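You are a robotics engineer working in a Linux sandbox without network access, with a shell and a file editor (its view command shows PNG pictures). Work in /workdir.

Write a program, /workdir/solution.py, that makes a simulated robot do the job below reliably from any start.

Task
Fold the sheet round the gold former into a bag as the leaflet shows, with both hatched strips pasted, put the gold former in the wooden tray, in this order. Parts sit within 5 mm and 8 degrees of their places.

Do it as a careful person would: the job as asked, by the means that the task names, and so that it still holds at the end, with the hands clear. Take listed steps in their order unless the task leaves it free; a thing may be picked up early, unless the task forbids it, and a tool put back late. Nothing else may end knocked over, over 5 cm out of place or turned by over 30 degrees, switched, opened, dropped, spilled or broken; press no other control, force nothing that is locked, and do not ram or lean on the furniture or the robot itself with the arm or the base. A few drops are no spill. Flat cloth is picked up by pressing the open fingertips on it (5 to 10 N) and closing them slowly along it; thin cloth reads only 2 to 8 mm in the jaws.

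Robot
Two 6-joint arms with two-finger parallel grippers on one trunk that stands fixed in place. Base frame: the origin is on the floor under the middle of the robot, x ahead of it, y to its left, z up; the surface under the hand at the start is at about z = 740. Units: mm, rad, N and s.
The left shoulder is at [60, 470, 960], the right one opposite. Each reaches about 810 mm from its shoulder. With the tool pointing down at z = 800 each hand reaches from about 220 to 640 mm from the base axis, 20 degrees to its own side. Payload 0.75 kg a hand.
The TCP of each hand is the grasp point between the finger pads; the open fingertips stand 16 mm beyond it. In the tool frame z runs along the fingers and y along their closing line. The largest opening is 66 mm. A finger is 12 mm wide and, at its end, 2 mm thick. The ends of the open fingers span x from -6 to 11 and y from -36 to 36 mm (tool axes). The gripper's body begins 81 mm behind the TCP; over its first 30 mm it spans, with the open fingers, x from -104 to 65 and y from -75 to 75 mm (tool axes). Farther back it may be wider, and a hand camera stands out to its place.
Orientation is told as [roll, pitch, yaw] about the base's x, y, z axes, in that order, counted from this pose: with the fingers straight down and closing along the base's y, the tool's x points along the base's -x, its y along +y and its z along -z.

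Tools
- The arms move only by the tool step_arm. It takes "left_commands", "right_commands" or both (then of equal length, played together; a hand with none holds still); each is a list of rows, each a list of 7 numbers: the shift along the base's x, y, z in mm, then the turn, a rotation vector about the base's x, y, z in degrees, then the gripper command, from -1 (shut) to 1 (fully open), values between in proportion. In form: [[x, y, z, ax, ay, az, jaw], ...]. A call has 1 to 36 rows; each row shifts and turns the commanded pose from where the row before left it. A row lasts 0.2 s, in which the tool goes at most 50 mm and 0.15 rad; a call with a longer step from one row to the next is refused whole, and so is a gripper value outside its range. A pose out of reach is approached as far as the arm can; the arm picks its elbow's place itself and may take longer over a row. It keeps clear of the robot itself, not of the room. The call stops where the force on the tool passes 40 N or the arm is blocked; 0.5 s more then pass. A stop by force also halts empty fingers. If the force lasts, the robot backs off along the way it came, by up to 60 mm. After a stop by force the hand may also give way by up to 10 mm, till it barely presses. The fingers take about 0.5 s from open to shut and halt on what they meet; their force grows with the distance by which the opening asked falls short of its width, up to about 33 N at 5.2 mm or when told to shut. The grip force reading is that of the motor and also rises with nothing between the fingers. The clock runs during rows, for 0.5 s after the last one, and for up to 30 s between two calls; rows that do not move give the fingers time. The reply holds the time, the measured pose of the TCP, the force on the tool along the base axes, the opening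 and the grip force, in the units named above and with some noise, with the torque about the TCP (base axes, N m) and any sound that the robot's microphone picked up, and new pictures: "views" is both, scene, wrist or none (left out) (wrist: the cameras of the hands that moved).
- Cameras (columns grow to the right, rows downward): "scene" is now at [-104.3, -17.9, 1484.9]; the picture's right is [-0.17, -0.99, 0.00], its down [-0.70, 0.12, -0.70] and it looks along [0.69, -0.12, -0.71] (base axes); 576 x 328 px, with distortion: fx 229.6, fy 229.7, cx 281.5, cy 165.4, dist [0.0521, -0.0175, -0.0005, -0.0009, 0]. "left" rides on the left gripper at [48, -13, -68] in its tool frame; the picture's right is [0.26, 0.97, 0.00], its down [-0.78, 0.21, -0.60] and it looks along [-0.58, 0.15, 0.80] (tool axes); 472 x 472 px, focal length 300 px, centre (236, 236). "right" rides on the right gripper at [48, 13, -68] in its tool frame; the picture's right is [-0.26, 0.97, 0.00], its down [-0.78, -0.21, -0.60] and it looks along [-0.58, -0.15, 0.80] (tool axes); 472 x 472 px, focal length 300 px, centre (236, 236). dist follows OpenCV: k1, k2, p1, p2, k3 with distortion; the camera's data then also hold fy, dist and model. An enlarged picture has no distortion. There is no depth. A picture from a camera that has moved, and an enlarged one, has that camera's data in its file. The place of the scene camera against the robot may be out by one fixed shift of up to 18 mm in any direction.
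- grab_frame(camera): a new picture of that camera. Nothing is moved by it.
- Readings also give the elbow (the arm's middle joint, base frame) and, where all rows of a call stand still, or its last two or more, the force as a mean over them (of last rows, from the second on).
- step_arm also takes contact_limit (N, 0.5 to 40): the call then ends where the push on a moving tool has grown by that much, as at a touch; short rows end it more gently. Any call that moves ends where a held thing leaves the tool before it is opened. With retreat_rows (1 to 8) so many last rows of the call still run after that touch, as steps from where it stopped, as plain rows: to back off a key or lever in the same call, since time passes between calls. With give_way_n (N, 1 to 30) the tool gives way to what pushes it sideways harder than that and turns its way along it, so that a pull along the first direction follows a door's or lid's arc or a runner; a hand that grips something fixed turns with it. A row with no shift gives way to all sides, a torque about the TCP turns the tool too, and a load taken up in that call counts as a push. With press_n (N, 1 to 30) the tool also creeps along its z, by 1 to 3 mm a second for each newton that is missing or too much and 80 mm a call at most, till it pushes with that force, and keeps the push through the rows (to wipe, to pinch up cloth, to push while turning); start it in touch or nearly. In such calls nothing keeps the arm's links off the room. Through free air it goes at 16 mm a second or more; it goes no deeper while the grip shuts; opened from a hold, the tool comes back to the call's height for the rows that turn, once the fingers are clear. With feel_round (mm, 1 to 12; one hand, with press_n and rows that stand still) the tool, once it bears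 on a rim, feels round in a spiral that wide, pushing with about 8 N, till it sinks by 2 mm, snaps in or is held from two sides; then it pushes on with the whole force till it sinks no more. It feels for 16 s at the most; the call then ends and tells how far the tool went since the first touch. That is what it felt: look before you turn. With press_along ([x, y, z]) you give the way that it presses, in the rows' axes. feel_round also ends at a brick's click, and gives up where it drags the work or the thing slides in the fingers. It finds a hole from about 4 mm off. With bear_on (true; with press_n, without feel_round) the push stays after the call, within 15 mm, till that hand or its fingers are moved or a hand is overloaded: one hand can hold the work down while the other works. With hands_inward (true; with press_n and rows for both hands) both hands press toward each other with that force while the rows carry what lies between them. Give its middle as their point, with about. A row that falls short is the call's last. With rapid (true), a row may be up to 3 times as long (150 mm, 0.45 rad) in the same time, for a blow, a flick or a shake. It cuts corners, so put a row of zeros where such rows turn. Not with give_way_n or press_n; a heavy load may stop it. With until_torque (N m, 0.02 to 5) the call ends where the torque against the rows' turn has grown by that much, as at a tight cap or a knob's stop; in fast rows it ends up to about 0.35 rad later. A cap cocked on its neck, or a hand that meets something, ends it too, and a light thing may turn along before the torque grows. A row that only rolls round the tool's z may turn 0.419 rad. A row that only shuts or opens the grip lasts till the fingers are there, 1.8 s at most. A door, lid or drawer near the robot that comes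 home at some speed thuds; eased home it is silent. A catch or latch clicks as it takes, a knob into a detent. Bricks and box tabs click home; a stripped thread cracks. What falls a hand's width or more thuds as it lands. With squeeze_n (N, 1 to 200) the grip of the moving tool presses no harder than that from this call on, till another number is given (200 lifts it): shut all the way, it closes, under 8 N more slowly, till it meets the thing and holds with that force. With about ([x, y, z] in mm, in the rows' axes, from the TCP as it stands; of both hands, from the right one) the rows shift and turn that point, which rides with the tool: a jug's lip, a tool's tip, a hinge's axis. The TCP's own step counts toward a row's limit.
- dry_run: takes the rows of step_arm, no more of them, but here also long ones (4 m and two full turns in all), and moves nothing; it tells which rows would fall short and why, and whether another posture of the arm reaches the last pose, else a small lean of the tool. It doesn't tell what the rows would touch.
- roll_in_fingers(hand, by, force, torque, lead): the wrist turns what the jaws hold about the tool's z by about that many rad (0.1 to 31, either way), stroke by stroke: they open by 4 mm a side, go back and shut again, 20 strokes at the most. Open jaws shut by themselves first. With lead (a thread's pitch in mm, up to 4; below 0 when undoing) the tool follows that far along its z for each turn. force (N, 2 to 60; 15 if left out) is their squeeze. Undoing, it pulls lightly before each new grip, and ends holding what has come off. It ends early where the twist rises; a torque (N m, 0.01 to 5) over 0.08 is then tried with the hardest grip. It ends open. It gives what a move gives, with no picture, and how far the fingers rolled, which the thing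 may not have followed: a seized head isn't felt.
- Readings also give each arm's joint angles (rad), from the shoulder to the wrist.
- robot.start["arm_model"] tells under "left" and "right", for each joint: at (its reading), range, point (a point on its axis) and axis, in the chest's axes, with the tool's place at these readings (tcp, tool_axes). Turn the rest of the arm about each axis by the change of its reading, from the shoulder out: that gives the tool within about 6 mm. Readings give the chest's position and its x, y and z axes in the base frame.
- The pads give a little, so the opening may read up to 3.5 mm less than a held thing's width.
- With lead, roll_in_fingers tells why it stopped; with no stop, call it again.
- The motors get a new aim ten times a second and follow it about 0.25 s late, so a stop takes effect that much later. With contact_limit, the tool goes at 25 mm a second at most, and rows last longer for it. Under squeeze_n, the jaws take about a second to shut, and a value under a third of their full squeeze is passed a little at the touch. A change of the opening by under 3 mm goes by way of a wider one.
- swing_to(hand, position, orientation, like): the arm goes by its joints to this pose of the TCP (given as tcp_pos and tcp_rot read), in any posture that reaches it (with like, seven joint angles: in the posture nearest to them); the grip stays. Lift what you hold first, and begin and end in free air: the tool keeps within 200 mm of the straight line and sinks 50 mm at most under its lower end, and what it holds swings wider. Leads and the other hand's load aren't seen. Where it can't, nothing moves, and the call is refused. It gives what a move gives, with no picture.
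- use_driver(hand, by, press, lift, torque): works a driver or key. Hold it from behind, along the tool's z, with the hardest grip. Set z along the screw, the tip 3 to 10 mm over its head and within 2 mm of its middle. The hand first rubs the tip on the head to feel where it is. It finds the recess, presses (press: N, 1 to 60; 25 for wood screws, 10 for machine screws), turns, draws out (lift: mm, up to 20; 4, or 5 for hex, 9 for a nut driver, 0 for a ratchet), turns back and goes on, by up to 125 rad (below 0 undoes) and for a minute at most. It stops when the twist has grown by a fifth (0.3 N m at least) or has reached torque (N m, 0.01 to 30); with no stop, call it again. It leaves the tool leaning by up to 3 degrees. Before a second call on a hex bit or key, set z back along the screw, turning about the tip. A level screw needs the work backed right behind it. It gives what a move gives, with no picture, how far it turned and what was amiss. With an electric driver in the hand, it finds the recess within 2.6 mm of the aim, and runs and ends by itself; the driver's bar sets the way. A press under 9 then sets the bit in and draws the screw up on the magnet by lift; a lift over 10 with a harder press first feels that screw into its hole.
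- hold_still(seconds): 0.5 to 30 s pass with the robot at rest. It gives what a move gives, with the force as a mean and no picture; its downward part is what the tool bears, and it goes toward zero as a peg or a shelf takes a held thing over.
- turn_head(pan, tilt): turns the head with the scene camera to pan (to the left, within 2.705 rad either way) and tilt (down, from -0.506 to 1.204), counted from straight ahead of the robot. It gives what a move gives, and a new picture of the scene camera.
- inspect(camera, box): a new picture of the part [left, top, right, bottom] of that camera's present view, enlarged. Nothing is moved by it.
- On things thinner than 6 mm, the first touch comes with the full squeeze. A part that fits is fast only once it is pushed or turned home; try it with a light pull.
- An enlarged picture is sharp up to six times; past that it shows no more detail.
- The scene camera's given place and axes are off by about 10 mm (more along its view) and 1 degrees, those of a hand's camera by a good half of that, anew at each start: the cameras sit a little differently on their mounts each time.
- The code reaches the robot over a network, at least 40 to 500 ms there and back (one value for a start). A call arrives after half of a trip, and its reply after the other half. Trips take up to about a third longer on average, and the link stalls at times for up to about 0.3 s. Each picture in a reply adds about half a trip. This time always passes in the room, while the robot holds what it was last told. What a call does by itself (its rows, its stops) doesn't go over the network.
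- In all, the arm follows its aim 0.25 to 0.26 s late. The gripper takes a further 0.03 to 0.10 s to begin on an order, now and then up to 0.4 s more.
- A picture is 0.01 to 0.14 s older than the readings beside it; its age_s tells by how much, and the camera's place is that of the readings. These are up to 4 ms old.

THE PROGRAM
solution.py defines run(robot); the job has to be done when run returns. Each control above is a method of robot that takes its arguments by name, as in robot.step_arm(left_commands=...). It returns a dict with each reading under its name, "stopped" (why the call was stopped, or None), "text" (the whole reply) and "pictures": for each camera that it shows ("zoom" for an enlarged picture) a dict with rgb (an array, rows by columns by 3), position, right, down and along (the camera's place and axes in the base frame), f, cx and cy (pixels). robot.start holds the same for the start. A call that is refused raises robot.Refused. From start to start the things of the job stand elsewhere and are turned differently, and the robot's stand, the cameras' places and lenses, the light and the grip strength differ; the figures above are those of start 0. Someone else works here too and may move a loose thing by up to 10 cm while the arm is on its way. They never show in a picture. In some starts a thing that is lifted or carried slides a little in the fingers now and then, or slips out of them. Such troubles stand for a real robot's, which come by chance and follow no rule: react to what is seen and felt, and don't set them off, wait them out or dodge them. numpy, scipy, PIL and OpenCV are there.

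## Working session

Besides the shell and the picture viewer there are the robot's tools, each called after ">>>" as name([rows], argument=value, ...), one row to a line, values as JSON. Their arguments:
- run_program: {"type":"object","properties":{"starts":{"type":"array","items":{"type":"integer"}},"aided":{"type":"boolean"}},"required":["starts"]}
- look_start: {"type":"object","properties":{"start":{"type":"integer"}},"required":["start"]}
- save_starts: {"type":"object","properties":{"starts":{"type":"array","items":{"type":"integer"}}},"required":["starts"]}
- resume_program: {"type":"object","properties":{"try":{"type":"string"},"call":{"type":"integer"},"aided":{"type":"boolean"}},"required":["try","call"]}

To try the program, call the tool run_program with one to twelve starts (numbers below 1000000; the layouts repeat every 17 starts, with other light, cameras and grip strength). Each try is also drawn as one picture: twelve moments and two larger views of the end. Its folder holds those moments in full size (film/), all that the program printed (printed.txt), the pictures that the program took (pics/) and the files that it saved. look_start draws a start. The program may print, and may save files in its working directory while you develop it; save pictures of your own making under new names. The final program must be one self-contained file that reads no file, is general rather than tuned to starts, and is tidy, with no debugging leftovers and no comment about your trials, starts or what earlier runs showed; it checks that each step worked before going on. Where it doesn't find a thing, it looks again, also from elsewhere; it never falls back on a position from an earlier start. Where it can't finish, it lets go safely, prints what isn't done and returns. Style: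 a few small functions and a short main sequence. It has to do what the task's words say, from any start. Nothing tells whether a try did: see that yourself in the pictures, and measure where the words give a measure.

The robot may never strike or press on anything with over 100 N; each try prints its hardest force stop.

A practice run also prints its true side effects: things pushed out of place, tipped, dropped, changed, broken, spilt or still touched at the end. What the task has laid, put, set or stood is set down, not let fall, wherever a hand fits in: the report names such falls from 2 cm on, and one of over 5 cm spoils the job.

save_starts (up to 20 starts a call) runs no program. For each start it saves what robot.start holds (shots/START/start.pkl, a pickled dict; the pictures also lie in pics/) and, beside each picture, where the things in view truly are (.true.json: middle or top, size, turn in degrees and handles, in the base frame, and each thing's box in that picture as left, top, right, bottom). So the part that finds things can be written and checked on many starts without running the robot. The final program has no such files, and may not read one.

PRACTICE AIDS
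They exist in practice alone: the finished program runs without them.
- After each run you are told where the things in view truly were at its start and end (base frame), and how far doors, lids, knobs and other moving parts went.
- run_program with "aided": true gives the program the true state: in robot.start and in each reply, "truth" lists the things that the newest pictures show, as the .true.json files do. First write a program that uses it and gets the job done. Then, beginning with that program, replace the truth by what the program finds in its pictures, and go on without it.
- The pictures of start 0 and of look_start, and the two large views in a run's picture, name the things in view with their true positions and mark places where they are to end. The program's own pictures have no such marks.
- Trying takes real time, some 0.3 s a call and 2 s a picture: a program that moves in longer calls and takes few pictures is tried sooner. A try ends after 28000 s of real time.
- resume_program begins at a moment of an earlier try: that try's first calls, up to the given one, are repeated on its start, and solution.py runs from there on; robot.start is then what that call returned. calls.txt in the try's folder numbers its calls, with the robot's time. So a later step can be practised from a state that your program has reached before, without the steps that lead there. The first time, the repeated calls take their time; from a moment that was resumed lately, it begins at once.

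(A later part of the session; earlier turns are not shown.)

```bash
cd /workdir && cat src/room.py src/bench.py src/push.py
```

```text
# ---------------------------------------------------------------- keeping clear

OPEN = 66.0
HAND_BODY = np.vstack([box((-18, 25), np.linspace(-76, 76, 7), (-73, -100)),
                       box((45, 65), (-25, 0, 25), (-66, -111)),
                       box((-115, -85, -55), (-25, 0, 25), (-93, -140)),
                       box((-30, 30), (0,), (-130, -165, -200, -230)),
                       box((-15, 15), (-28, 28), (-130, -165, -200, -230))])
FINGER_BODY = np.vstack([box((-4, 10), (1,), (16,)), box((-12, 17), (3, 13), (-10,)), box((-26, 31), (6, 27), (-45,))])
DECK_FRONT, DECK_TOP = 180.0, 842.0


def hand_points(jaw):
    finger = FINGER_BODY + [0, jaw / 2, 0]
    return np.vstack([finger, finger * [1, -1, 1], HAND_BODY])


def carried(pose, points):
    """Points that ride with a pose, or with each of an array of poses."""
    return pose[0][..., None, :] + points @ np.swapaxes(pose[1], -1, -2)


def frame(station):
    """The pose of a thing that lies on the table at x, y and yaw."""
    return station[..., :3] * [1, 1, 0] + TABLE * Z, rz(station[..., YAW])


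def outside(*gaps):
    """Distance from a body, given how far each point lies beyond each of its bounds."""
    gaps = np.array(gaps)
    return np.sqrt((np.maximum(gaps, 0) ** 2).sum(0)) + np.minimum(gaps.max(0), 0)


class Way:
    """The poses that one point of a hand runs through in the base frame, with the jaws at some opening."""

    def __init__(self, places, turns, jaw, point):
        self.places, self.turns, self.jaw, self.point = places, turns, jaw, point

    def __getitem__(self, part):
        return Way(self.places[part], self.turns[part], self.jaw, self.point)

    def poses(self):
        return zip(self.places, self.turns)


class Stroke:
    """A way in the axes of the work. Heading, tilt and roll hold for all of its places, or are given for each."""

    def __init__(self, places, heading, tilt, roll=0, jaw=OPEN, point=TIP):
        self.places, self.jaw, self.point = np.array(places, float), jaw, np.array(point, float)
        self.turns = np.broadcast_to(hand(heading, tilt, roll), (len(self.places), 3, 3))

    def at(self, station):
        base = frame(station)
        return Way(carried(base, self.places), base[1][..., None, :, :] @ self.turns, self.jaw, self.point)

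    def riding(self, stations):
        """The way at the first of a row of stations, whose end then goes along with the work to the others."""
        way = self.at(stations)
        return Way(np.concatenate([way.places[..., 0, :-1, :], way.places[..., -1, :]], -2),
                   np.concatenate([way.turns[..., 0, :-1, :, :], way.turns[..., -1, :, :]], -3), self.jaw, self.point)


class Room:
    """What stands round the work: holder with bottle, tray, the leaflet and other things at the back."""

    def __init__(self):
        self.holder = self.tray = np.array([-500.0, 0, 0])  # out of the way until they have been seen
        self.back = 540.0

    def gaps(self, points):
        """Distance of each point from the nearest of these things."""
        x, y, z = np.moveaxis(points - TABLE * Z, -1, 0)
        across = np.hypot(x - self.holder[0], y - self.holder[1])
        local = np.abs((points[..., :2] - self.tray[:2]) @ rz(self.tray[2])[:2, :2])
        rim = outside(local[..., 0] - 142, local[..., 1] - 72)
        return np.min([outside(across - 40, z - 7), outside(across - 29, z - 74), outside(across - 22, z - 144),
                       outside(np.abs(rim) - 3, z - 20), outside(rim, z - 5),
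                       outside(self.back + 0.3 * z - x, -60 - y, z - 280), outside(self.back + 130 - x, z - 180),
                       outside(x - DECK_FRONT, z + TABLE - DECK_TOP)], axis=0)

    def hand_gap(self, arm, q, jaw):
        """Distance of a hand from these things and from the robot's deck, and of its body from the table."""
        shape = hand_points(jaw)
        points, read = carried(arm.pose(q, TCP), shape), carried(forward(arm.side, q), shape)
        deck = outside(read[..., 0] - DECK_FRONT, read[..., 2] - DECK_TOP)
        table = np.where(shape[:, 2] < -50, points[..., 2] - TABLE, np.inf)
        return np.min([self.gaps(points), deck, table], axis=(0, -1))

    def rate(self, arm, way, bend):
        """How comfortably (mm of room, the joints' leeway counted alike) an arm gets as far as each pose of a way."""
        q = arm.solve(way.places, way.turns, way.point, bend)
        smooth = np.logical_and.accumulate((np.abs(np.diff(q, axis=-2, prepend=q[..., :1, :])) < 1.6).all(-1), -1)
        room, q = np.full(smooth.shape, -99.0), q[smooth]
        room[smooth] = np.minimum(100 * leeway(q), self.hand_gap(arm, q, way.jaw))
        return np.minimum.accumulate(room, -1)

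    def best(self, arm, strokes, stations):
        """The room that an arm has for the best of several strokes, at each of an array of stations of the work."""
        return np.max([self.rate(arm, s.at(stations), bend)[..., -1] for s in strokes for bend in (1, -1)], 0)

    def clearance(self, shape, stations):
        return self.gaps(carried(frame(stations), shape)).min(-1)


def raised(arm, q, height):
    """The posture q with its wrist lifted to a height, and drawn in where it would be out of reach."""
    wrist = links(arm.side, q)[1] - SHOULDER[arm.side]
    wrist[2] = max(wrist[2], height - SHOULDER[arm.side][2])
    far = np.linalg.norm(wrist[:2])
    wrist[:2] *= np.clip(far, 240, np.sqrt(560 ** 2 - wrist[2] ** 2)) / far
    return np.r_[inverse(arm.side, SHOULDER[arm.side] + wrist - HAND * Z, DOWN)[:3], q[3:]]


# ---------------------------------------------------------------- the robot at its table

PLACE = np.array([10, 10, 0.1])
ALL_YAWS = np.radians(np.arange(-180, 180, 5))


class Bench:
    """Arms, scene camera and what is known of the things on the table."""

    def __init__(self, robot):
        self.robot, self.rig, self.room = robot, Rig(robot), Room()
        self.left, self.right = self.arms = self.rig.left, self.rig.right
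        self.move, self.grip = self.rig.move, self.rig.grip
        self.work = FLAT.copy()
        for arm in self.arms:
            self.rig.set_posture(arm, self.rest(1))
        self.eye = Eye(robot)
        self.survey = Survey(self.rig, self.eye)

    def at(self, *point):
        """A point given in the sheet's axes."""
        return WORK.place(self.work, point)

    def toward(self, *direction):
        return rz(self.work[YAW]) @ direction

    @staticmethod
    def rest(bend):
        return np.array([0, -0.3, 1.8, 0, 1.3 if bend > 0 else -0.5, 0])

    def gap(self, arm, q):
        """Distance of a hand from everything, the other hand and the level of the work's top included."""
        other = self.right if arm is self.left else self.left
        points = carried(arm.pose(q, TCP), hand_points(OPEN))
        return min(self.room.hand_gap(arm, q, OPEN), points[:, 2].min() - WORK.corners(self.work)[:, 2].max(),
                   cdist(points, carried(other.pose(point=TCP), hand_points(other.jaw))).min() - 15)

    def travel(self, arm, goal, margin=25.0, **options):
        """Takes the arm through free air to a posture, over the things on the table where need be."""
        arm.push = np.zeros(3)
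        if goal[4] * arm.aim[4] < 0:
            self.park(arm)
            self.rig.set_posture(arm, self.rest(goal[4]))
        out, down = self.way_up(arm, arm.aim, margin), self.way_up(arm, goal, margin)[::-1]
        wanted = min(margin, self.gap(arm, out[-1]) - 3, self.gap(arm, down[0]) - 3)
        routes = [[]] + [[raised(arm, out[-1], h), raised(arm, down[0], h)] for h in (1050, 1130, 1240)]
        routes.append([routes[-1][0], self.rest(goal[4]), routes[-1][1]])
        for route in routes:
            if min(self.gap(arm, q) for q in swing(out[-1], *route, down[0])) >= wanted:
                return self.rig.play({arm: swing(*out, *route, *down)}, **options)
        raise Trouble(f'no clear way for the {arm.side} arm')

    def way_up(self, arm, q, margin):
        """Postures that take the hand up from q, edging away from what is near, until it is in the clear."""
        way, (p, r) = [q], arm.pose(q)
        steps = np.array([[0, 0, 20], [8, 0, 20], [0, 8, 20], [-8, 0, 20], [0, -8, 20]])
        while len(way) < 10 and self.gap(arm, way[-1]) < margin + 15:
            higher = arm.solve(p + steps, r, bend=np.sign(q[4]))
            near = np.flatnonzero(np.abs(higher - way[-1]).max(1) < 1)
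            if not len(near):
                break
            k = near[np.minimum(self.room.hand_gap(arm, higher[near], OPEN), 15).argmax()]
            way.append(higher[k])
            p = p + steps[k]
        return way

    def park(self, *arms):
        for arm in arms or self.arms:
            if np.abs(arm.aim - self.rest(arm.aim[4])).max() > 0.1:
                self.travel(arm, self.rest(arm.aim[4]))

    def choose(self, arm, ways):
        """The room, the number and the wrist bend of the first of some ways with room enough, else of the roomiest."""
        now = np.sign(arm.aim[4])
        options = [(self.room.rate(arm, way, bend)[-1], k, bend) for k, way in enumerate(ways) for bend in (now, -now)]
        return max(options, key=lambda option: min(option[0], 15))

    def approach(self, arm, ways):
        """Picks one of several ways, takes the hand to its first pose and returns its number."""
        room, k, bend = self.choose(arm, ways)
        if room < -2:
            raise Trouble(f'no room for the {arm.side} hand')
        arm.jaw = ways[k].jaw
        self.travel(arm, arm.solve(ways[k].places[0], ways[k].turns[0], ways[k].point, bend))
        return k

    def follow(self, arm, way, **options):
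        return self.move(arm, *way.poses(), point=way.point, **options)

    def lift(self, arm, *shift):
        """Ends a push and draws the hand away by a shift in the sheet's axes."""
        arm.push, (p, r) = np.zeros(3), arm.pose(arm.aim)
        self.move(arm, (p + self.toward(*shift), r))

    def hand_view(self, arm, on_tool=False):
        """A new picture of a hand's camera, placed in the base frame or in the tool's axes."""
        view = View(self.robot.grab_frame(camera=arm.side)['pictures'][arm.side])
        view.pos, view.axes = arm.camera(None if on_tool else arm.q, arm.errors)
        return view

    def lookouts(self, state):
        """Views of a thing's last place and of the whole table by the scene camera, then by each hand that is free."""
        if state[X] > 0:
            yield self.eye.look(frame(state)[0], 700), None
        for width in (1350, 900):
            yield self.eye.look(np.array([410, 90, TABLE]), width), None
        for arm in self.arms:
            for turn in (0.3, 0.9) if arm.jaw or arm.width < 10 else ():
                self.travel(arm, np.array([turn, 0, 1.45, 0, 2, 0]))
                view = self.hand_view(arm)
                self.park(arm)
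                yield view, arm

    def search(self, name, model, state, yaws=ALL_YAWS, width=560, rough=None):
        """Finds a thing anywhere on the table, by a rough model first if one is given. Returns the fit."""
        spread = np.r_[PLACE * [1, 1, len(yaws) > 1], np.zeros(len(state) - 3)]
        for view, arm in self.lookouts(state):
            score, guess = locate(view, rough or model, yaws)
            print('   search', name, round(score, 2), guess[:3] * [1, 1, 57.3], end='')  # DBG
            if score > 0.35:
                guess = np.r_[guess, state[3:]]
                close = self.eye.look(frame(guess)[0] + 30 * Z, width)
                for v in (close, view) if arm else (close,):
                    fit = Fit(v, model, guess, spread).refine((16, 8), (COLOUR,)).refine((10, 5, 3))
                    print(' fit', round(fit.share, 2), fit.count, fit.state[:3] * [1, 1, 57.3]); show(fit, name)  # DBG
                    if fit.share > 0.35:
                        return fit
        raise Trouble(f'the {name} is not to be seen')

    def find_holder(self):
        self.room.holder = self.search('holder', HOLDER, self.room.holder, [0], 400).state

    def find_tray(self):
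        self.room.tray = self.search('tray', TRAY, self.room.tray, ALL_YAWS[18:54]).state

    def find_work(self):
        fit = self.search('sheet', WORK, self.work, rough=WRAPPED_FORMER if self.work[R_BACK] > 1 else FORMER)
        self.work = fit.state
        return fit

    def confirm(self, model, state, width=560):
        """Makes sure, with the hands on the spot, that a thing still lies where it was found."""
        view = self.eye.look(model.corners(state).mean(0), width)
        fit = Fit(view, model, state, np.r_[0.3 * PLACE, np.zeros(len(state) - 3)]).refine((5, 3))
        print('   confirm', round(fit.share, 2), fit.count, (fit.state - state)[:3] * [1, 1, 57.3])  # DBG
        if fit.share < 0.35 or np.abs(model.corners(fit.state) - model.corners(state)).max() > 5:
            show(fit, 'moved')  # DBG
            raise Trouble('something has been moved')

    def viewpoints(self, arm, count):
        """Postures, as unlike as can be, from which the hand camera sees the work."""
        target, dice = self.at(0, 0, 35), np.random.default_rng(0)
        aside, tilt, roll, far = dice.uniform([-50, 0, -95, 190], [50, 60, 95, 320], (500, 4)).T
        r = hand(arm.bearing(target) + aside, tilt, roll)
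        q = arm.solve(target - r @ arm.mount[1] @ unit([0, -0.3, 1]) * far[:, None], r, arm.mount[0], 1)
        options = np.array([o for o in q[leeway(q) > 0.15] if self.gap(arm, o) > 45])
        if not len(options):
            return []
        chosen = [options.mean(0)]
        for _ in range(count):
            apart = np.linalg.norm((options[:, None] - chosen) * [2, 2, 2, 1, 1.5, 0.7], axis=2).min(1)
            chosen.append(options[apart.argmax()])
        return sorted(chosen[1:], key=lambda o: o[3] - 0.5 * o[5])

    def calibrate(self, arm, count):
        """Shows the flat work to the scene camera and then, from so many postures, to a hand's camera."""
        view = self.find_work().view
        self.survey.new_station(self.work, 5 * PLACE)
        self.survey.add(self.eye, None, sight_work(view, self.work, 0.02, 15))
        pictures, good, arm.jaw = [], 0, OPEN
        for q in self.viewpoints(arm, count):
            pictures.append(self.travel(arm, q, margin=42, views='wrist')['pictures'][arm.side])
            view = View(pictures[-1])
            view.pos, view.axes = arm.camera(arm.q, arm.errors)
            self.work[:3] = self.survey.station
            fit = sight_work(view, self.work, 0.06, 10, arm.pose()[0])
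            print(round(fit.share, 2), fit.x[-3:], end=' ')  # DBG
            if fit.share > 0.6:
                self.survey.add(arm, arm.q, fit)
                good += 1
        self.park(arm)
        if good < 0.6 * count:
            raise Trouble(f'the {arm.side} camera does not make out the sheet')
        fit = sight_fingers(arm, pictures)
        print('fingers', round(fit.share, 2))  # DBG
        if fit.share > 0.6:
            self.survey.add(arm, None, fit)


# ---------------------------------------------------------------- shifting the work to where the hands can get at it

class Push:
    """Fingertips bear on a point of the former and drive it, with its sheet, straight on or round a pivot."""
    SHARES = np.linspace(0, 1, 13)
    FARTHEST, WIDEST = 120, np.radians(72)

    def __init__(self, contact, heading, pivot=None):
        self.ahead, self.pivot, self.strokes = rz(np.radians(heading))[:, 0], pivot, []
        self.sense = 0 if pivot is None else np.sign((contact[0] - pivot) * heading)
        for tilt in (25, 0):
            for aside in (0, 90, -90, 180) if self.sense else (0, 180):
                overhang = 0.4 - np.tan(np.radians(tilt)) * np.cos(np.radians(aside))
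                touch = contact - self.ahead * (5 + 17 * max(overhang, 0))
                places = [touch - 10 * self.ahead + 55 * Z, touch - 10 * self.ahead, touch]
                self.strokes.append(Stroke(places, heading + aside, tilt, 0, 0 if self.sense else OPEN, (3, 0, 16)))

    def stations(self, start, shares=SHARES):
        turn = self.sense * self.WIDEST * shares
        if self.sense:
            local = np.c_[self.pivot * (1 - np.cos(turn)), -self.pivot * np.sin(turn), turn]
        else:
            local = np.outer(self.FARTHEST * shares, self.ahead)
        return carried((start, rz(start[..., YAW])), local)


TUBE_PUSHES = [Push((92.7, 0, 32), 180)] + [push for s in (1, -1) for push in (
    Push((8, -49.5 * s, 32), 90 * s), Push((133, -14 * s, 22), 90 * s, -50), Push((-64, -49.5 * s, 32), 90 * s, 110))]
SHEET_PUSHES = TUBE_PUSHES + [Push((-77.3, 0, 32), 0)]
YAW_WEIGHT = np.array([1, 1, 130])


def footprint(state):
    """Points along the edges of the work, in its own axes."""
    corners = WORK.corners(np.r_[0, 0, 0, state[3:]]) - TABLE * Z
    panels = corners[16:56].reshape(-1, 4, 3)
    edges = [panels + (np.roll(panels, 1, 1) - panels) * k / 3 for k in range(3)]
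    return np.unique(np.vstack([corners[8:16], np.reshape(edges, (-1, 3))]).round(), axis=0)


def least_room(needs, stations):
    """The least of the rooms that several needs have at each station."""
    room = np.full(len(stations), 20.0)
    for need in needs:
        hopeful = room > -8
        if hopeful.any():
            room[hopeful] = np.minimum(room[hopeful], need(stations[hopeful]))
    return room


def outcomes(bench, pushes, starts):
    """All that one push can do from these stations: rows of station, cost, and numbers of start, push and share."""
    shape, rows = footprint(bench.work), []
    for k, push in enumerate(pushes):
        stations = push.stations(starts)
        gap = np.minimum.accumulate(bench.room.clearance(shape, stations[:, 1:]), 1)
        room = np.max([bench.room.rate(arm, s.riding(stations), 1) for arm in bench.arms for s in push.strokes], 0)[:, 3:]
        i, j = np.nonzero((gap > -10) & (room > 4))
        cost = 4 * np.maximum(6 - gap[i, j], 0) + 2 * np.maximum(12 - room[i, j], 0)
        rows.append(np.c_[stations[i, j + 1], cost, i, np.full(len(i), k), j + 1])
    return np.vstack(rows)


def first_push(bench, pushes, goals, needs, enough):
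    """Beam search for a short row of pushes that ends at a good station; returns the first one and its share."""
    tree = cKDTree(np.vstack([goals + [0, 0, 2 * np.pi * k] for k in (-1, 0, 1)]) * YAW_WEIGHT)
    beam = np.r_[bench.work[:2], wrap(bench.work[YAW]), np.zeros(4)][None]
    for depth in range(9):
        found = outcomes(bench, pushes, beam[:, :3])
        if not len(found):
            break
        if depth:
            parents = beam[found[:, 4].astype(int)]
            found[:, 3], found[:, 5:] = found[:, 3] + parents[:, 3], parents[:, 5:]
        distance = tree.query(found[:, :3] * YAW_WEIGHT)[0]
        near = found[distance < 20]
        room = least_room(needs, near[:, :3])
        if (room >= enough).any():
            best = near[np.where(room >= enough, room - 0.2 * near[:, 3] - 0.05 * near[:, 6], -np.inf).argmax()]
            print('   plan', depth + 1, best[:3] * [1, 1, 57.3], best[3:])  # DBG
            return pushes[int(best[5])], int(best[6])
        found = found[np.argsort(distance + found[:, 3])]
        beam = found[np.sort(np.unique(np.round(found[:, :3] * YAW_WEIGHT / 35), axis=0, return_index=True)[1])[:30]]
    raise Trouble('the work cannot be pushed to where the hands can get at it')


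def shove(bench, push, count):
    stations = push.stations(bench.work[:3])[:count + 1]
    ways = [stroke.riding(stations) for stroke in push.strokes]
    arm = max(bench.arms, key=lambda a: bench.choose(a, ways)[0])
    way = ways[bench.approach(arm, ways)]
    bench.confirm(WORK, bench.work)
    bench.follow(arm, way[1:2])
    bench.follow(arm, way[2:], free=False)
    bench.work[:3] = stations[-1]
    bench.lift(arm, *-8 * push.ahead)
    bench.park(arm)
    print('   pushed by', arm.side, 'to', stations[-1] * [1, 1, 57.3])  # DBG


def arrange(bench, pushes, needs, yaws):
    """Pushes the work about until it lies at one of these yaws (degrees) with room for what is to be done next."""
    grid = np.array(np.meshgrid(np.arange(335, 521, 15), np.arange(-100, 301, 20), np.radians(yaws))).reshape(3, -1).T
    room = least_room(needs, grid)
    enough = min(14, room.max() - 3)
    print('   stations', room.max(), (room >= enough).sum())  # DBG
    if enough < -3:
        raise Trouble('there is no room on the table to work in')
    for _ in range(14):
        if least_room(needs, bench.work[None, :3])[0] >= max(enough - 5, -2):
            return
        shove(bench, *first_push(bench, pushes, grid[room >= enough], needs, enough))
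        bench.find_work()
    raise Trouble('the work does not go where it is pushed')
```

```bash
cd /workdir && cat src/bottle.py src/tube.py src/main.py src/dbg.py
```

```text
# ---------------------------------------------------------------- the paste bottle

BOTTLE_RADIUS, BAND_TO_NOZZLE = 19.2, 101.0


def thickest_patch(mask):
    """Pixels (column, row) of the patch of a mask that has the largest solid core."""
    labels = cv2.connectedComponents(cv2.morphologyEx(mask.astype(np.uint8), cv2.MORPH_OPEN, np.ones((3, 3))))[1]
    core = labels[cv2.erode(mask.astype(np.uint8), np.ones((4, 4))) > 0]
    return np.argwhere(labels == (np.bincount(core).argmax() if len(core) else -1))[:, ::-1]


def band_centre(view, axis, level=None):
    """Middle of the bottle's blue band, given the bottle's direction: by the band's height, or else by its width."""
    pixels = thickest_patch(view.blue)
    if len(pixels) < 150:
        return None
    rays = view.ray(pixels)
    ahead = unit(np.cross(np.cross(axis, rays.mean(0)), axis))
    aside = np.cross(axis, ahead)
    angle, slope = np.arctan2(rays @ aside, rays @ ahead), rays @ axis / np.hypot(rays @ aside, rays @ ahead)
    middle = (angle.max() + angle.min()) / 2
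    cos, sin = np.cos(angle - middle), np.sin(angle - middle)
    if level is None:
        far = BOTTLE_RADIUS / sin.max()
        along = np.median(slope * (far * cos - np.sqrt(np.abs(BOTTLE_RADIUS ** 2 - (far * sin) ** 2))))
    else:
        along = view.pos[2] - level
        far = np.median(along / slope * cos + np.sqrt(np.abs(BOTTLE_RADIUS ** 2 - (along / slope * sin) ** 2)))
    if not 0.6 < far * sin.max() / BOTTLE_RADIUS < 1.2:
        return None
    return view.pos + far * (ahead * np.cos(middle) + aside * np.sin(middle)) + along * axis


def sight_nozzle(bench, arm, axis):
    """Nozzle and direction of the held bottle in the tool's axes, from the hand camera; None if it is not there."""
    view = bench.hand_view(arm, on_tool=True)
    for _ in range(3):
        band = band_centre(view, axis)
        if band is None or np.linalg.norm(np.cross(band, axis)) > 20:
            return None
        expected = view.project(band + BAND_TO_NOZZLE * axis)
        red = np.argwhere(view.red)[:, ::-1]
        red = red[np.linalg.norm(red - expected, axis=1) < 22]
        if len(red) >= 8:
            reach = red @ unit(expected - view.project(band))
            ray = unit(view.ray(red[reach > reach.max() - 1].mean(0)))
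            nearest = (band - view.pos) @ ray
            beyond = np.sqrt(BAND_TO_NOZZLE ** 2 - np.sum((view.pos + nearest * ray - band) ** 2))
            axis = unit(view.pos + (nearest + beyond) * ray - band)
    return band + BAND_TO_NOZZLE * axis, axis


def strip(state, name, along, across=0.0):
    """A point of a hatched strip in the sheet's axes: along and across run from -1 to 1."""
    along, across = np.asarray(along, float)[..., None], np.asarray(across, float)[..., None]
    if name == 'side':
        root, outward, _ = WORK.wing(state, -1)[1]
        return root + (50.6 + 8.1 * across) * outward + (2.7 + 69 * along) * U
    root, outward = WORK.bottom(state, 0), WORK.bottom(state, 1) - WORK.bottom(state, 0)
    return root + (31.4 + 9 * across) * outward + 26 * along * [0, 1, 0]


def bare_spots(bench, name):
    """The places along a strip at which the scene camera shows blue hatching all the way across, so no paste."""
    along = np.linspace(-0.9, 0.9, 16 if name == 'side' else 6)
    view = bench.eye.look(bench.at(*strip(bench.work, name, 0)), 400)
    fit = Fit(view, WORK, bench.work, 0, 0.001, 2).refine((6, 3))
    nearby = along[:, None, None] + np.linspace(-1, 1, 15) / len(along)
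    points = strip(bench.work, name, nearby, np.linspace(-0.7, 0.7, 15)[:, None])
    pixels = view.project(WORK.place(bench.work, points), *fit.camera())
    blue, seen = -view.sample(view.yellow, pixels).mean(2), view.sample(view.dark, pixels).mean((1, 2)) < 0.1
    print('   blue', (100 * blue.min(1)).round(), (100 * blue.max(1)).round(), seen * 1); show(fit, 'paste')  # DBG
    return along[seen & (blue.min(1) > 0.35 * np.median(blue.max(1)))]


class Bottle:
    """The paste bottle in the left hand, from its holder and back."""
    GRIP_LEVEL, REST_LEVEL, CARRY_LEVEL, LEAN = TABLE + 104, TABLE + 18, TABLE + 95, 30
    ASIDE = (-40, -20, -60, -5)  # headings off the arm's plane, which keep the wrist from going straight
    NOZZLE = (GRIP_LEVEL - REST_LEVEL) * -Z @ hand(0, LEAN)

    def __init__(self, bench):
        self.bench, self.arm = bench, bench.left
        self.home = self.heading = self.nozzle = self.axis = None

    def take(self):
        bench, arm = self.bench, self.arm
        bench.park(arm)
        bench.find_holder()
        place = np.r_[bench.room.holder[:2], self.GRIP_LEVEL]
        turns = hand(arm.bearing(place) + self.ASIDE, self.LEAN)
        r = turns[bench.approach(arm, [Way(place - [[95], [0]] * r[:, 2], np.array([r, r]), OPEN, TCP) for r in turns])]
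        for back in (55, 0):
            band = band_centre(bench.hand_view(arm), -Z, self.REST_LEVEL + BAND_TO_NOZZLE)
            print('   band', band)  # DBG
            if band is None or np.linalg.norm(band[:2] - place[:2]) > 20:
                raise Trouble('the paste bottle is not in its holder')
            place[:2] = band[:2]
            bench.move(arm, (place - back * r[:, 2], r), point=TCP, within=2)
        bench.grip(arm, 0)
        self.home, self.heading, self.axis = np.r_[place[:2], self.REST_LEVEL], self.facing(), -Z @ arm.pose()[1]
        self.nozzle = self.NOZZLE
        self.watch()

    def watch(self):
        """Looks how the bottle lies in the fingers now. Returns how far (mm) its nozzle has slid."""
        seen = sight_nozzle(self.bench, self.arm, self.axis) if self.arm.width > 25 else None
        if seen is None:
            raise Trouble('the paste bottle is not in the hand')
        slid = np.linalg.norm(seen[0] - self.nozzle)
        self.nozzle, self.axis = seen
        t = self.bench.robot.truth.get('paste bottle'); print('   nozzle', self.nozzle, self.axis * 57, self.arm.pose(point=self.nozzle)[0] - t['centre'] + 63 * Z if t else '')  # DBG
        return slid

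    def carry(self, *places, heading, **options):
        """Takes the nozzle through places with the bottle upright."""
        upright = hand(heading, np.degrees(np.arctan2(self.axis[0], self.axis[2])))
        self.bench.move(self.arm, *[(p, upright) for p in places], point=self.nozzle, **options)

    def facing(self):
        ahead = self.arm.pose()[1][:, 2]
        return np.degrees(np.arctan2(ahead[1], ahead[0]))

    def fly(self, place, heading):
        over = [np.r_[p[:2], self.CARRY_LEVEL] for p in (self.arm.pose(point=self.nozzle)[0], place)]
        self.carry(over[0], heading=self.facing(), free=False)
        self.carry(over[1], heading=heading, step=16)
        self.watch()

    def hover(self, place, heading):
        for _ in range(3):
            self.carry(place, heading=heading, within=1.5)
            if self.watch() < 2.5:
                break

    def draw(self, ends):
        rooms = np.minimum(line_rooms(self.bench, ends), 15)
        heading = self.arm.bearing(ends.mean(0)) + self.ASIDE[rooms.argmax()]
        self.fly(ends[0], heading)
        self.hover(ends[0] + 15 * Z, heading)
        self.carry(*ends, ends[1] + 15 * Z, heading=heading, step=4, free=False)
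        self.fly(self.home, self.heading)

    def put_back(self):
        bench, arm = self.bench, self.arm
        self.hover(self.home + 62 * Z, self.heading)
        self.carry(self.home + Z, heading=self.heading, step=5, free=False)
        bench.grip(arm, OPEN)
        p, r = arm.pose()
        bench.move(arm, (p + 70 * Z - 20 * r[:, 2], r))


def line_rooms(bench, ends):
    """The room for drawing the nozzle between two ends, for each of the hand's headings."""
    bearing = bench.left.bearing(ends.mean(-2, keepdims=True))
    ways = [Way(ends, hand(bearing + aside, Bottle.LEAN), 2 * BOTTLE_RADIUS, Bottle.NOZZLE) for aside in Bottle.ASIDE]
    return np.array([bench.room.rate(bench.left, way, 1)[..., -1] for way in ways])


def paste_room(bench, name, stations):
    return line_rooms(bench, carried(frame(stations), strip(FLAT, name, (-1, 1)))).max(0)


def paste(bench, name):
    """Draws paste along a strip, and again a little lower wherever none has been laid."""
    bottle, bare = Bottle(bench), np.array([-1.0, 1.0])
    bottle.take()
    for depth in (1, 3, 5):
        span = np.clip([bare.max() + 0.15, bare.min() - 0.15], -1, 1)
        bottle.draw(WORK.place(bench.work, strip(bench.work, name, span, 0.2 * (name == 'bottom')) - depth * Z))
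        bare = bare_spots(bench, name)
        if not len(bare):
            break
    bottle.put_back()
    if len(bare) > 1:
        raise Trouble(f'the {name} strip takes no paste')


# ---------------------------------------------------------------- the tube: sides up, left back down, right back on top

def blade(roll):
    """The tip of the lower finger of an open hand that is rolled by a quarter turn."""
    return 3, 34.3 * np.sign(roll), 16


def wing_stroke(sign, keys, roll=0):
    """A stroke across the left (1) or the right (-1) wing. Each key is a distance from the middle, a height and a tilt."""
    v, z, tilt = np.transpose(keys)
    return Stroke(np.c_[0 * v, sign * v - 0.6, z], -90 * sign, tilt, roll, OPEN, blade(roll) if roll else TIP)


def scoops(sign):
    keys = ((168, 60, 25), (165, 13, 25), (140, 12, 25), (125, 25, 30), (100, 42, 36), (75, 48, 42), (51, 43, 47),
            (105, 48, 38), (142, 62, 30))
    return [wing_stroke(sign, keys, roll) for roll in (90, -90)]


def side_stroke(sign):
    return wing_stroke(sign, ((147, 100, 32), (143, 52, 34), (118, 68, 44), (86, 76, 52), (54, 44, 55)))


def back_stroke(sign):
    keys = ((60, 50), (56, 86), (33, 76), (27, 57)) if sign > 0 else ((60, 50), (56, 94), (15, 84), (0, 58))
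    return wing_stroke(sign, [(v, z, 55) for v, z in keys])


def wing_room(bench, arm, strokes, stations):
    """The room that an arm has for some strokes on the wing that lies on its side."""
    signs, room = wing_of(arm, stations), np.zeros(len(stations))
    for sign in set(signs):
        room[signs == sign] = bench.room.best(arm, strokes(sign), stations[signs == sign])
    return room


def wing_of(arm, station):
    return -SENSE[arm.side] * np.sign(np.cos(station[..., YAW]))


def tube_needs(bench):
    needs = [lambda s: 100 * (np.abs(np.cos(s[:, YAW])) - 0.65), lambda s: s[:, X] - 318,
             lambda s: 3 * bench.room.clearance(footprint(FLAT), s), partial(paste_room, bench, 'side')]
    for strokes in (lambda sign: [side_stroke(sign)], lambda sign: [back_stroke(sign)], scoops):
        needs += [partial(wing_room, bench, arm, strokes) for arm in bench.arms]
    return needs


def together(bench, ways, part, **options):
    paths = {arm: arm.line(*way[part].poses(), point=way.point, step=6) for arm, way in ways.items()}
    bench.rig.play(paths, **options)


def start_both(bench, strokes):
    ways = {}
    for arm in bench.arms:
        options = [stroke.at(bench.work) for stroke in strokes(wing_of(arm, bench.work))]
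        ways[arm] = options[bench.approach(arm, options)]
    return ways


def raise_wings(bench):
    """Both hands scoop the wings up at once, so that their pushes on the work cancel."""
    ways = start_both(bench, scoops)
    bench.confirm(WORK, bench.work)
    together(bench, ways, slice(1, 2))
    together(bench, ways, slice(2, -2), free=False)
    bench.robot.hold_still(seconds=5)
    tell(bench, 'raised')  # DBG
    together(bench, ways, slice(-2, None), free=False)
    tell(bench, 'released')  # DBG
    bench.work[[L_SIDE, R_SIDE, L_BACK, R_BACK]] = np.radians([40, 40, 8, 8])


def fold_tube(bench):
    ways = start_both(bench, lambda sign: [side_stroke(sign)])
    together(bench, ways, slice(1, None), free=False)
    tell(bench, 'sides')  # DBG
    arms = sorted(bench.arms, key=lambda a: -wing_of(a, bench.work))
    for arm in arms:
        bench.follow(arm, back_stroke(wing_of(arm, bench.work)).at(bench.work), step=6, free=False)
        arm.push = -10 * Z
        bench.rig.play({arm: [arm.aim]}, free=False, ease=False)
        tell(bench, 'back')  # DBG
    bench.robot.hold_still(seconds=6)
    bench.work[[L_SIDE, R_SIDE, L_BACK, R_BACK]] = np.pi / 2
    for arm in arms:
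        bench.lift(arm, 0, 25 * wing_of(arm, bench.work), 30)
    bench.park()


# ---------------------------------------------------------------- the job

def get_ready(bench):
    bench.find_holder()
    bench.find_tray()
    for arm in bench.arms:
        bench.calibrate(arm, 10)
    bench.find_work()
    bench.room.back = max(bench.room.back, WORK.corners(bench.work)[:, 0].max())


def lay_out_sheet(bench):
    bench.find_holder()
    bench.find_tray()
    bench.find_work()
    arrange(bench, SHEET_PUSHES, tube_needs(bench), np.r_[-30:31:10, 150:211:10])


def make_tube(bench):
    raise_wings(bench)
    fold_tube(bench)


def lay_out_tube(bench):
    bench.find_tray()
    bench.find_work()
    arrange(bench, TUBE_PUSHES, end_needs(bench), np.r_[-120:-49:10])


def hold_former(bench):
    bench.brace = Brace(bench)


def strip_bag(bench):
    push_bag_off(bench, bench.brace)
    bench.lift(bench.right, 0, 0, 0)
    bench.grip(bench.right, 50)
    bench.park()


STEPS = (('ready', get_ready),
         ('laid', lay_out_sheet),
         ('pasted', partial(paste, name='side')),
         ('tube', make_tube),
         ('turned', lay_out_tube),
         ('held', hold_former),
         ('flaps', lambda bench: fold_flaps(bench, bench.brace, (L_TUCK, R_TUCK, L_POINT, R_POINT))),
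         ('pasted2', partial(paste, name='bottom')),
         ('closed', lambda bench: fold_flaps(bench, bench.brace, (BOTTOM,))),
         ('off', strip_bag),
         ('tray', put_former_in_tray))


def draw(fit, scale=1):
    im = cv2.resize(np.ascontiguousarray(fit.view.rgb), None, fx=scale, fy=scale)
    w, px, n, kind = fit.samples((0, 1, 2, 3))
    for p, k in zip(px, kind):
        cv2.circle(im, tuple(int(round(v)) for v in ((p + .5) * scale - .5) * 16), 16, [(255, 0, 0), (0, 200, 0), (255, 0, 255), (0, 160, 255)][k], -1, cv2.LINE_AA, 4)
    cv2.putText(im, f'{fit.share:.2f} {fit.count}', (5, im.shape[0] - 8), 0, 0.6, (255, 0, 0), 2)
    return im
def show(fit, name):
    n = Spy.me.n if Spy.me else 0; cv2.imwrite(f'v{n:03d}_{name}.jpg', draw(fit)[..., ::-1])
    v = fit.view; np.savez_compressed(f'v{n:03d}_{name}.npz', rgb=v.rgb, position=v.pos, right=v.axes[:, 0], down=v.axes[:, 1], along=v.axes[:, 2], f=v.f, cx=v.centre[0] + .5, cy=v.centre[1] + .5, state=fit.prior[:-6])
def sheet(ims, cols, name, scale=1):
    h = max(i.shape[0] for i in ims); w = max(i.shape[1] for i in ims); rows = (len(ims) + cols - 1) // cols
    M = np.zeros((h * rows, w * cols, 3), np.uint8)
    for k, i in enumerate(ims): M[k // cols * h:k // cols * h + i.shape[0], k % cols * w:k % cols * w + i.shape[1]] = i
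    cv2.imwrite(name, cv2.resize(M, None, fx=scale, fy=scale, interpolation=cv2.INTER_AREA)[..., ::-1])
def tdict(reply):
    return {x['name'].replace('white scored ', '').replace('sheet ', '').replace(' flap',''): x for x in reply.get('truth') or []}
def true_flat(reply):
    t = tdict(reply)
    ref = {('gold former','centre'):(33.7,0),('sheet','centre'):(0,0),('bottom','centre'):(-102.4,0),('bottom','pivot'):(-81.3,0),('left back','centre'):(1.1,127.8),('left back','pivot'):(1.4,98.8),('left point','centre'):(-95.7,126),('left point','pivot'):(-80,122.3),('left side','centre'):(1.4,74.4),('left tuck','centre'):(-92,74.4),('right back','centre'):(1.1,-129.3),('right back','pivot'):(1.4,-100.3),('right point','centre'):(-95.7,-127.4),('right point','pivot'):(-80,-123.7),('right side','centre'):(1.4,-75.3),('right tuck','centre'):(-92,-75.3)}
    a = np.array([complex(*v) for k, v in ref.items() if k[0] in t]); b = np.array([complex(*t[k[0]][k[1]][:2]) for k in ref if k[0] in t])
    r = ((b - b.mean()) * np.conj(a - a.mean())).sum(); r /= abs(r); o = b.mean() - r * a.mean()
    s = FLAT.copy(); s[:3] = o.real, o.imag, np.angle(r); return s
import pickle, io, traceback
np.set_printoptions(precision=1, suppress=True, linewidth=220)
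class Spy:
    me = None
    def __init__(s, robot): Spy.me = s; s.r = robot; s.n = 0; s.start = robot.start; s.Refused = robot.Refused; s.last = robot.start; s.t = robot.start.get('time', 0); s.truth = tdict(robot.start)
    def __getattr__(s, k):
        f = getattr(s.r, k)
        def g(**kw):
            s.n += 1; r = f(**kw); s.last = r; s.t = r.get('time', s.t); s.truth.update(tdict(r))
            if r.get('stopped'): print('STOPPED', s.n, r['stopped'])
            for l in r.get('text', '').split('\n'):
                if 'sound' in l or 'thud' in l: print('SOUND', s.n, l)
            return r
        return g
class _P(pickle.Pickler):
    def persistent_id(s, o):
        if isinstance(o, Spy): return 'robot'
        if o is Survey.miss: return 'Survey.miss'
        if isinstance(o, type) and globals().get(o.__name__) is o and o.__module__ == Spy.__module__: return o.__name__
def keep(job, name):
    job.robot.hold_still(seconds=0.5)
    with open(f'{name}.pkl', 'wb') as f: _P(f).dump((job.robot.n, job))
    print('KEPT', name, 'call', job.robot.n, 't', job.robot.t)
def restore(robot, blob):
    spy = Spy(robot); u = pickle.Unpickler(io.BytesIO(blob) if isinstance(blob, bytes) else open(blob, 'rb'))
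    u.persistent_load = lambda k: spy if k == 'robot' else eval(k)
    spy.n, job = u.load()
    return job
def tell(job, tag='', point=None):
    if not job.robot.truth: return print(tag, f't={job.robot.t:.0f} (call {job.robot.n})')
    v = job.eye.look(WORK.place(job.work, [0, 0, 25]), 520); t = job.robot.truth; F = rz(job.work[YAW]); o = job.at(0, 0, 0)
    cv2.imwrite(f'v{job.robot.n:03d}_T{tag.split()[0]}.jpg', v.rgb[..., ::-1])
    print(tag, f't={job.robot.t:.0f}', ' '.join(f"{''.join(w[0] for w in k.split()).upper()}={t[k]['now']:.0f}" for k in ('left side','left back','right side','right back','left tuck','right tuck','left point','right point','bottom') if k in t),
          *[f"| {k[-6:]} {(t[k]['centre'] - o) @ F - d} {np.degrees(wrap(2 * (np.radians(t[k]['yaw'] + 90) - job.work[YAW]))) / 2:.0f} t{t[k]['tilt']}" for k, d in (('sheet', 0), ('gold former', np.array([33.7, 0, 25]))) if k in t],
          '' if point is None else f'tip {(job.left.pose(point=np.array(point))[0] - o) @ F}', f'({job.robot.n})')
    return v
```

```bash
cd /workdir && cat src/end.py
```

```text
# ---------------------------------------------------------------- the tube's end: tucks in, points down, bottom up

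END = np.array([-80.0, 0, 25])
BRACES = [Stroke([(126, 0, 80), (126, 0, 27)], 180, tilt, 180, 55, TCP) for tilt in (33, 27)]


class Brace:
    """The right hand holds the former by its handle. Its readings tell where the work yields to."""

    def __init__(self, bench):
        self.bench, self.arm = bench, bench.right
        take_handle(bench, self.arm, [stroke.at(bench.work) for stroke in BRACES], WORK, bench.work)
        self.posture, self.marks = self.arm.aim, None
        self.anchor()
        self.against(None, 0)

    def anchor(self):
        p, r = self.arm.pose(point=TCP)
        self.marks = (WORK.place(self.bench.work, [END, (126, 0, 25)]) - p) @ r

    def track(self):
        end, handle = carried(self.arm.pose(point=TCP), self.marks)
        u = unit((handle - end)[:2])
        self.bench.work[:3] = *end[:2] - END[0] * u, np.arctan2(u[1], u[0])

    def against(self, way, force):
        """Runs a way of the left hand that pushes along the former with this force, while the right one answers it."""
        bench, left = self.bench, self.bench.left
        left.push, self.arm.push = bench.toward(force, 0, -0.12 * force), bench.toward(-0.9 * force, 0, -3)
        paths = {left: left.line(*way.poses(), point=way.point)} if way else {}
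        bench.rig.play({**paths, self.arm: [self.posture]}, free=False, ease=not force)
        self.track()


def take_handle(bench, arm, ways, model, state):
    """Shuts a hand on the former's handle at the second pose of one of the ways, and returns that way's number."""
    k = bench.approach(arm, ways)
    bench.confirm(model, state)
    bench.follow(arm, ways[k][1:2], within=1.5)
    if not 22 < bench.grip(arm, 0) < 33:
        raise Trouble('the hand has missed the handle')
    return k


def flap_strokes(flap, roll):
    """The blade lays a flap over by its far end, bears on its crease, and draws back to where the camera sees it."""
    s, heading = 1 if flap in (L_TUCK, L_POINT) else -1, 0
    if flap in (L_TUCK, R_TUCK):
        lay = [(-135, 68, 30), (-101, 68, 26), (-98.5, 43, 26), (-90, 35, 26), (-83, 32, 26), (-100, 43, 26)]
        crease, view, heading = [(-92, 45.5, 26), (-80, 45.5, 26), (-78, 45.5, 26)], (-140, 45, 24), -8 * s
    elif flap in (L_POINT, R_POINT):
        lay = [(-135, 25, 64), (-100, 25, 62), (-98, 25, 50), (-92, 25, 45)]
        crease, view = [(-88, 25, 45.5), (-81.5, 25, 46.5), (-79.5, 25, 46.5)], (-140, 25, 35)
    else:
        lay = [(-142, 0, 35), (-142, 0, 3), (-118, 0, 3), (-114, 0, 14), (-104, 0, 25)]
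        crease, view = [(-93, 0, 30), (-83, 0, 31), (-81, 0, 31)], (-135, 45 * np.sign(roll), 40)
    places = np.array(lay + crease + [np.array(crease[1]) - 22 * U, view]) * [1, s, 1]
    turns = np.r_[[0] * len(lay), [heading] * 4, 0]
    return Stroke(places, turns, 55, roll, OPEN, blade(roll))


def blade_reach(roll):
    """The outermost poses of all strokes at the tube's end."""
    places = [(-135, 68, 64), (-101, 68, 26), (-80, 45, 26), (-142, 0, 3), (-135, -68, 30), (-101, -68, 26),
              (-80, -45, 26), (-80, -25, 47)]
    return Stroke(places, np.array([0, 0, -8, 0, 0, 0, 8, 0]), 55, roll, OPEN, blade(roll))


BLADE_ROLLS = (-90, 90)
HOOKS = [Stroke([(86.5, 0, 85), (86.5, 0, 60), (86.5, 0, 49), (86.5, 0, 48), (0, 0, 48), (-72, 0, 48), (-92, 0, 45)],
                heading, 35, 0, 0, (8, 0, 16)) for heading in (-15, 15)]


def end_needs(bench):
    def in_sight(stations):
        sight = bench.eye.whole.pos - carried(frame(stations), END[None])[:, 0]
        return 3 * (23 - 41 * (sight * frame(stations)[1][..., 0]).sum(1) / sight[:, 2])
    room, lane = bench.room, np.vstack([footprint(bench.work), box((-255, -190), (-51, 51), (1, 50))])
    return [lambda s: 100 * (-np.sin(s[:, YAW]) - 0.5), lambda s: s[:, X] - 318, in_sight,
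            lambda s: 3 * room.clearance(lane, s), partial(room.best, bench.right, BRACES),
            partial(room.best, bench.left, HOOKS), partial(room.best, bench.left, [*map(blade_reach, BLADE_ROLLS)]),
            partial(paste_room, bench, 'bottom')]


def look_at_end(bench, brace):
    """Fits the work to what the left hand's camera shows of it."""
    left = bench.left
    fit = Fit(bench.hand_view(left), WORK, bench.work, 0, 0.02, 4, bench.at(*END)).refine((16, 8, 5, 3))
    print('   end fit', round(fit.share, 2), fit.count, fit.x[-6:-3] * 57.3, fit.x[-3:] @ rz(bench.work[YAW]))  # DBG
    return fit


def fold_flap(bench, brace, flap, roll):
    """Folds one flap of the end and returns the angle (degrees) at which it stays."""
    stroke, left = flap_strokes(flap, roll), bench.left
    bench.follow(left, stroke.at(bench.work)[:2], within=1.5)
    bench.follow(left, stroke.at(bench.work)[2:-5], step=5, free=False)
    brace.track()
    way = stroke.at(bench.work)
    bench.follow(left, way[-5:-3], step=5, free=False, ease=False)
    brace.against(way[-3:-2], 14 if flap == BOTTOM else 17)
    tell(bench, f'pressed {flap}', blade(roll))  # DBG
    if flap == BOTTOM:
        bench.robot.hold_still(seconds=6)
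    brace.against(way[-2:-1], 0)
    bench.follow(left, stroke.at(bench.work)[-1:])
    bench.work[flap] = np.radians(84)
    if flap == BOTTOM:
        bench.work[[L_TUCK, R_TUCK, L_POINT, R_POINT, BOTTOM]] = np.pi / 2
    fit = look_at_end(bench, brace)
    fit.scan(flap, np.radians(np.arange(0, 91, 3))); show(fit, f'flap{flap}')
    tell(bench, f'seen {np.degrees(fit.state[flap]):.0f}')  # DBG
    return np.degrees(fit.state[flap])


def fold_flaps(bench, brace, flaps):
    roll = BLADE_ROLLS[bench.approach(bench.left, [blade_reach(roll).at(bench.work) for roll in BLADE_ROLLS])]
    for flap in flaps:
        fold_flap(bench, brace, flap, roll)
    bench.park(bench.left)


def push_bag_off(bench, brace):
    """The shut fingertips slide along the former's top and drive the bag's mouth before them."""
    left, ways = bench.left, [stroke.at(bench.work) for stroke in HOOKS]
    way = ways[bench.approach(left, ways)]
    bench.follow(left, way[1:2], within=1.5)
    bench.follow(left, way[2:3], step=4, free=False, ease=False)
    left.push = -6 * Z
    tell(bench, 'hooked', way.point)  # DBG
    bench.follow(left, way[3:-2], step=5, free=False, ease=False); tell(bench, 'half', way.point)  # DBG
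    bench.follow(left, way[-2:-1], step=5, free=False, ease=False)
    tell(bench, 'nearly', way.point)  # DBG
    left.push = np.zeros(3)
    bench.follow(left, way[-1:], step=5, free=False)
    tell(bench, 'off', way.point)  # DBG
    bench.lift(left, 0, 0, 25)
    bench.park(left)
    brace.track()


# ---------------------------------------------------------------- the former into the tray

GRIPS = [Stroke([(122, 0, 80), (122, 0, 26)], heading, tilt, roll, 55, TCP)
         for tilt in (10, 0, 20, 32) for heading, roll in ((180, 0), (180, 180), (0, 0)) if heading or tilt < 25]


def ways_to_tray(former, tray):
    """Ways of a hand that take the former by its handle, carry it just over the tray's rim and set it down there."""
    share = np.r_[0, np.linspace(0, 1, 9), 1]
    for yaw in sorted(former[YAW] + wrap(tray[YAW] + np.array([0, np.pi]) - former[YAW]), key=lambda a: np.cos(a)):
        yaws = former[YAW] + (yaw - former[YAW]) * share ** 2
        start = former[:2] + 33.7 * rz(former[YAW])[:2, 0]
        stations = np.c_[start + np.outer(share, tray[:2] - start) - 33.7 * rz(yaws)[:, :2, 0], yaws]
        for stroke in GRIPS:
            way = stroke.riding(stations)
            way.places[2:, 2] += np.r_[[32] * 9, 4]
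            yield way


def put_former_in_tray(bench):
    bench.find_tray()
    former = bench.search('former', FORMER, np.zeros(3), ALL_YAWS, 560).state
    ways = list(ways_to_tray(former, bench.room.tray))
    arm = max(bench.arms[::-1], key=lambda a: min(bench.choose(a, ways)[0], 15))
    way = ways[take_handle(bench, arm, ways, FORMER, former)]
    bench.follow(arm, way[2:3], within=2); tell(bench, 'lifted')  # DBG
    bench.follow(arm, way[2:-1], within=2)
    tell(bench, 'over')  # DBG
    bench.follow(arm, way[-1:], step=4, free=False)
    tell(bench, 'down')  # DBG
    bench.grip(arm, 50)
    bench.park()
```

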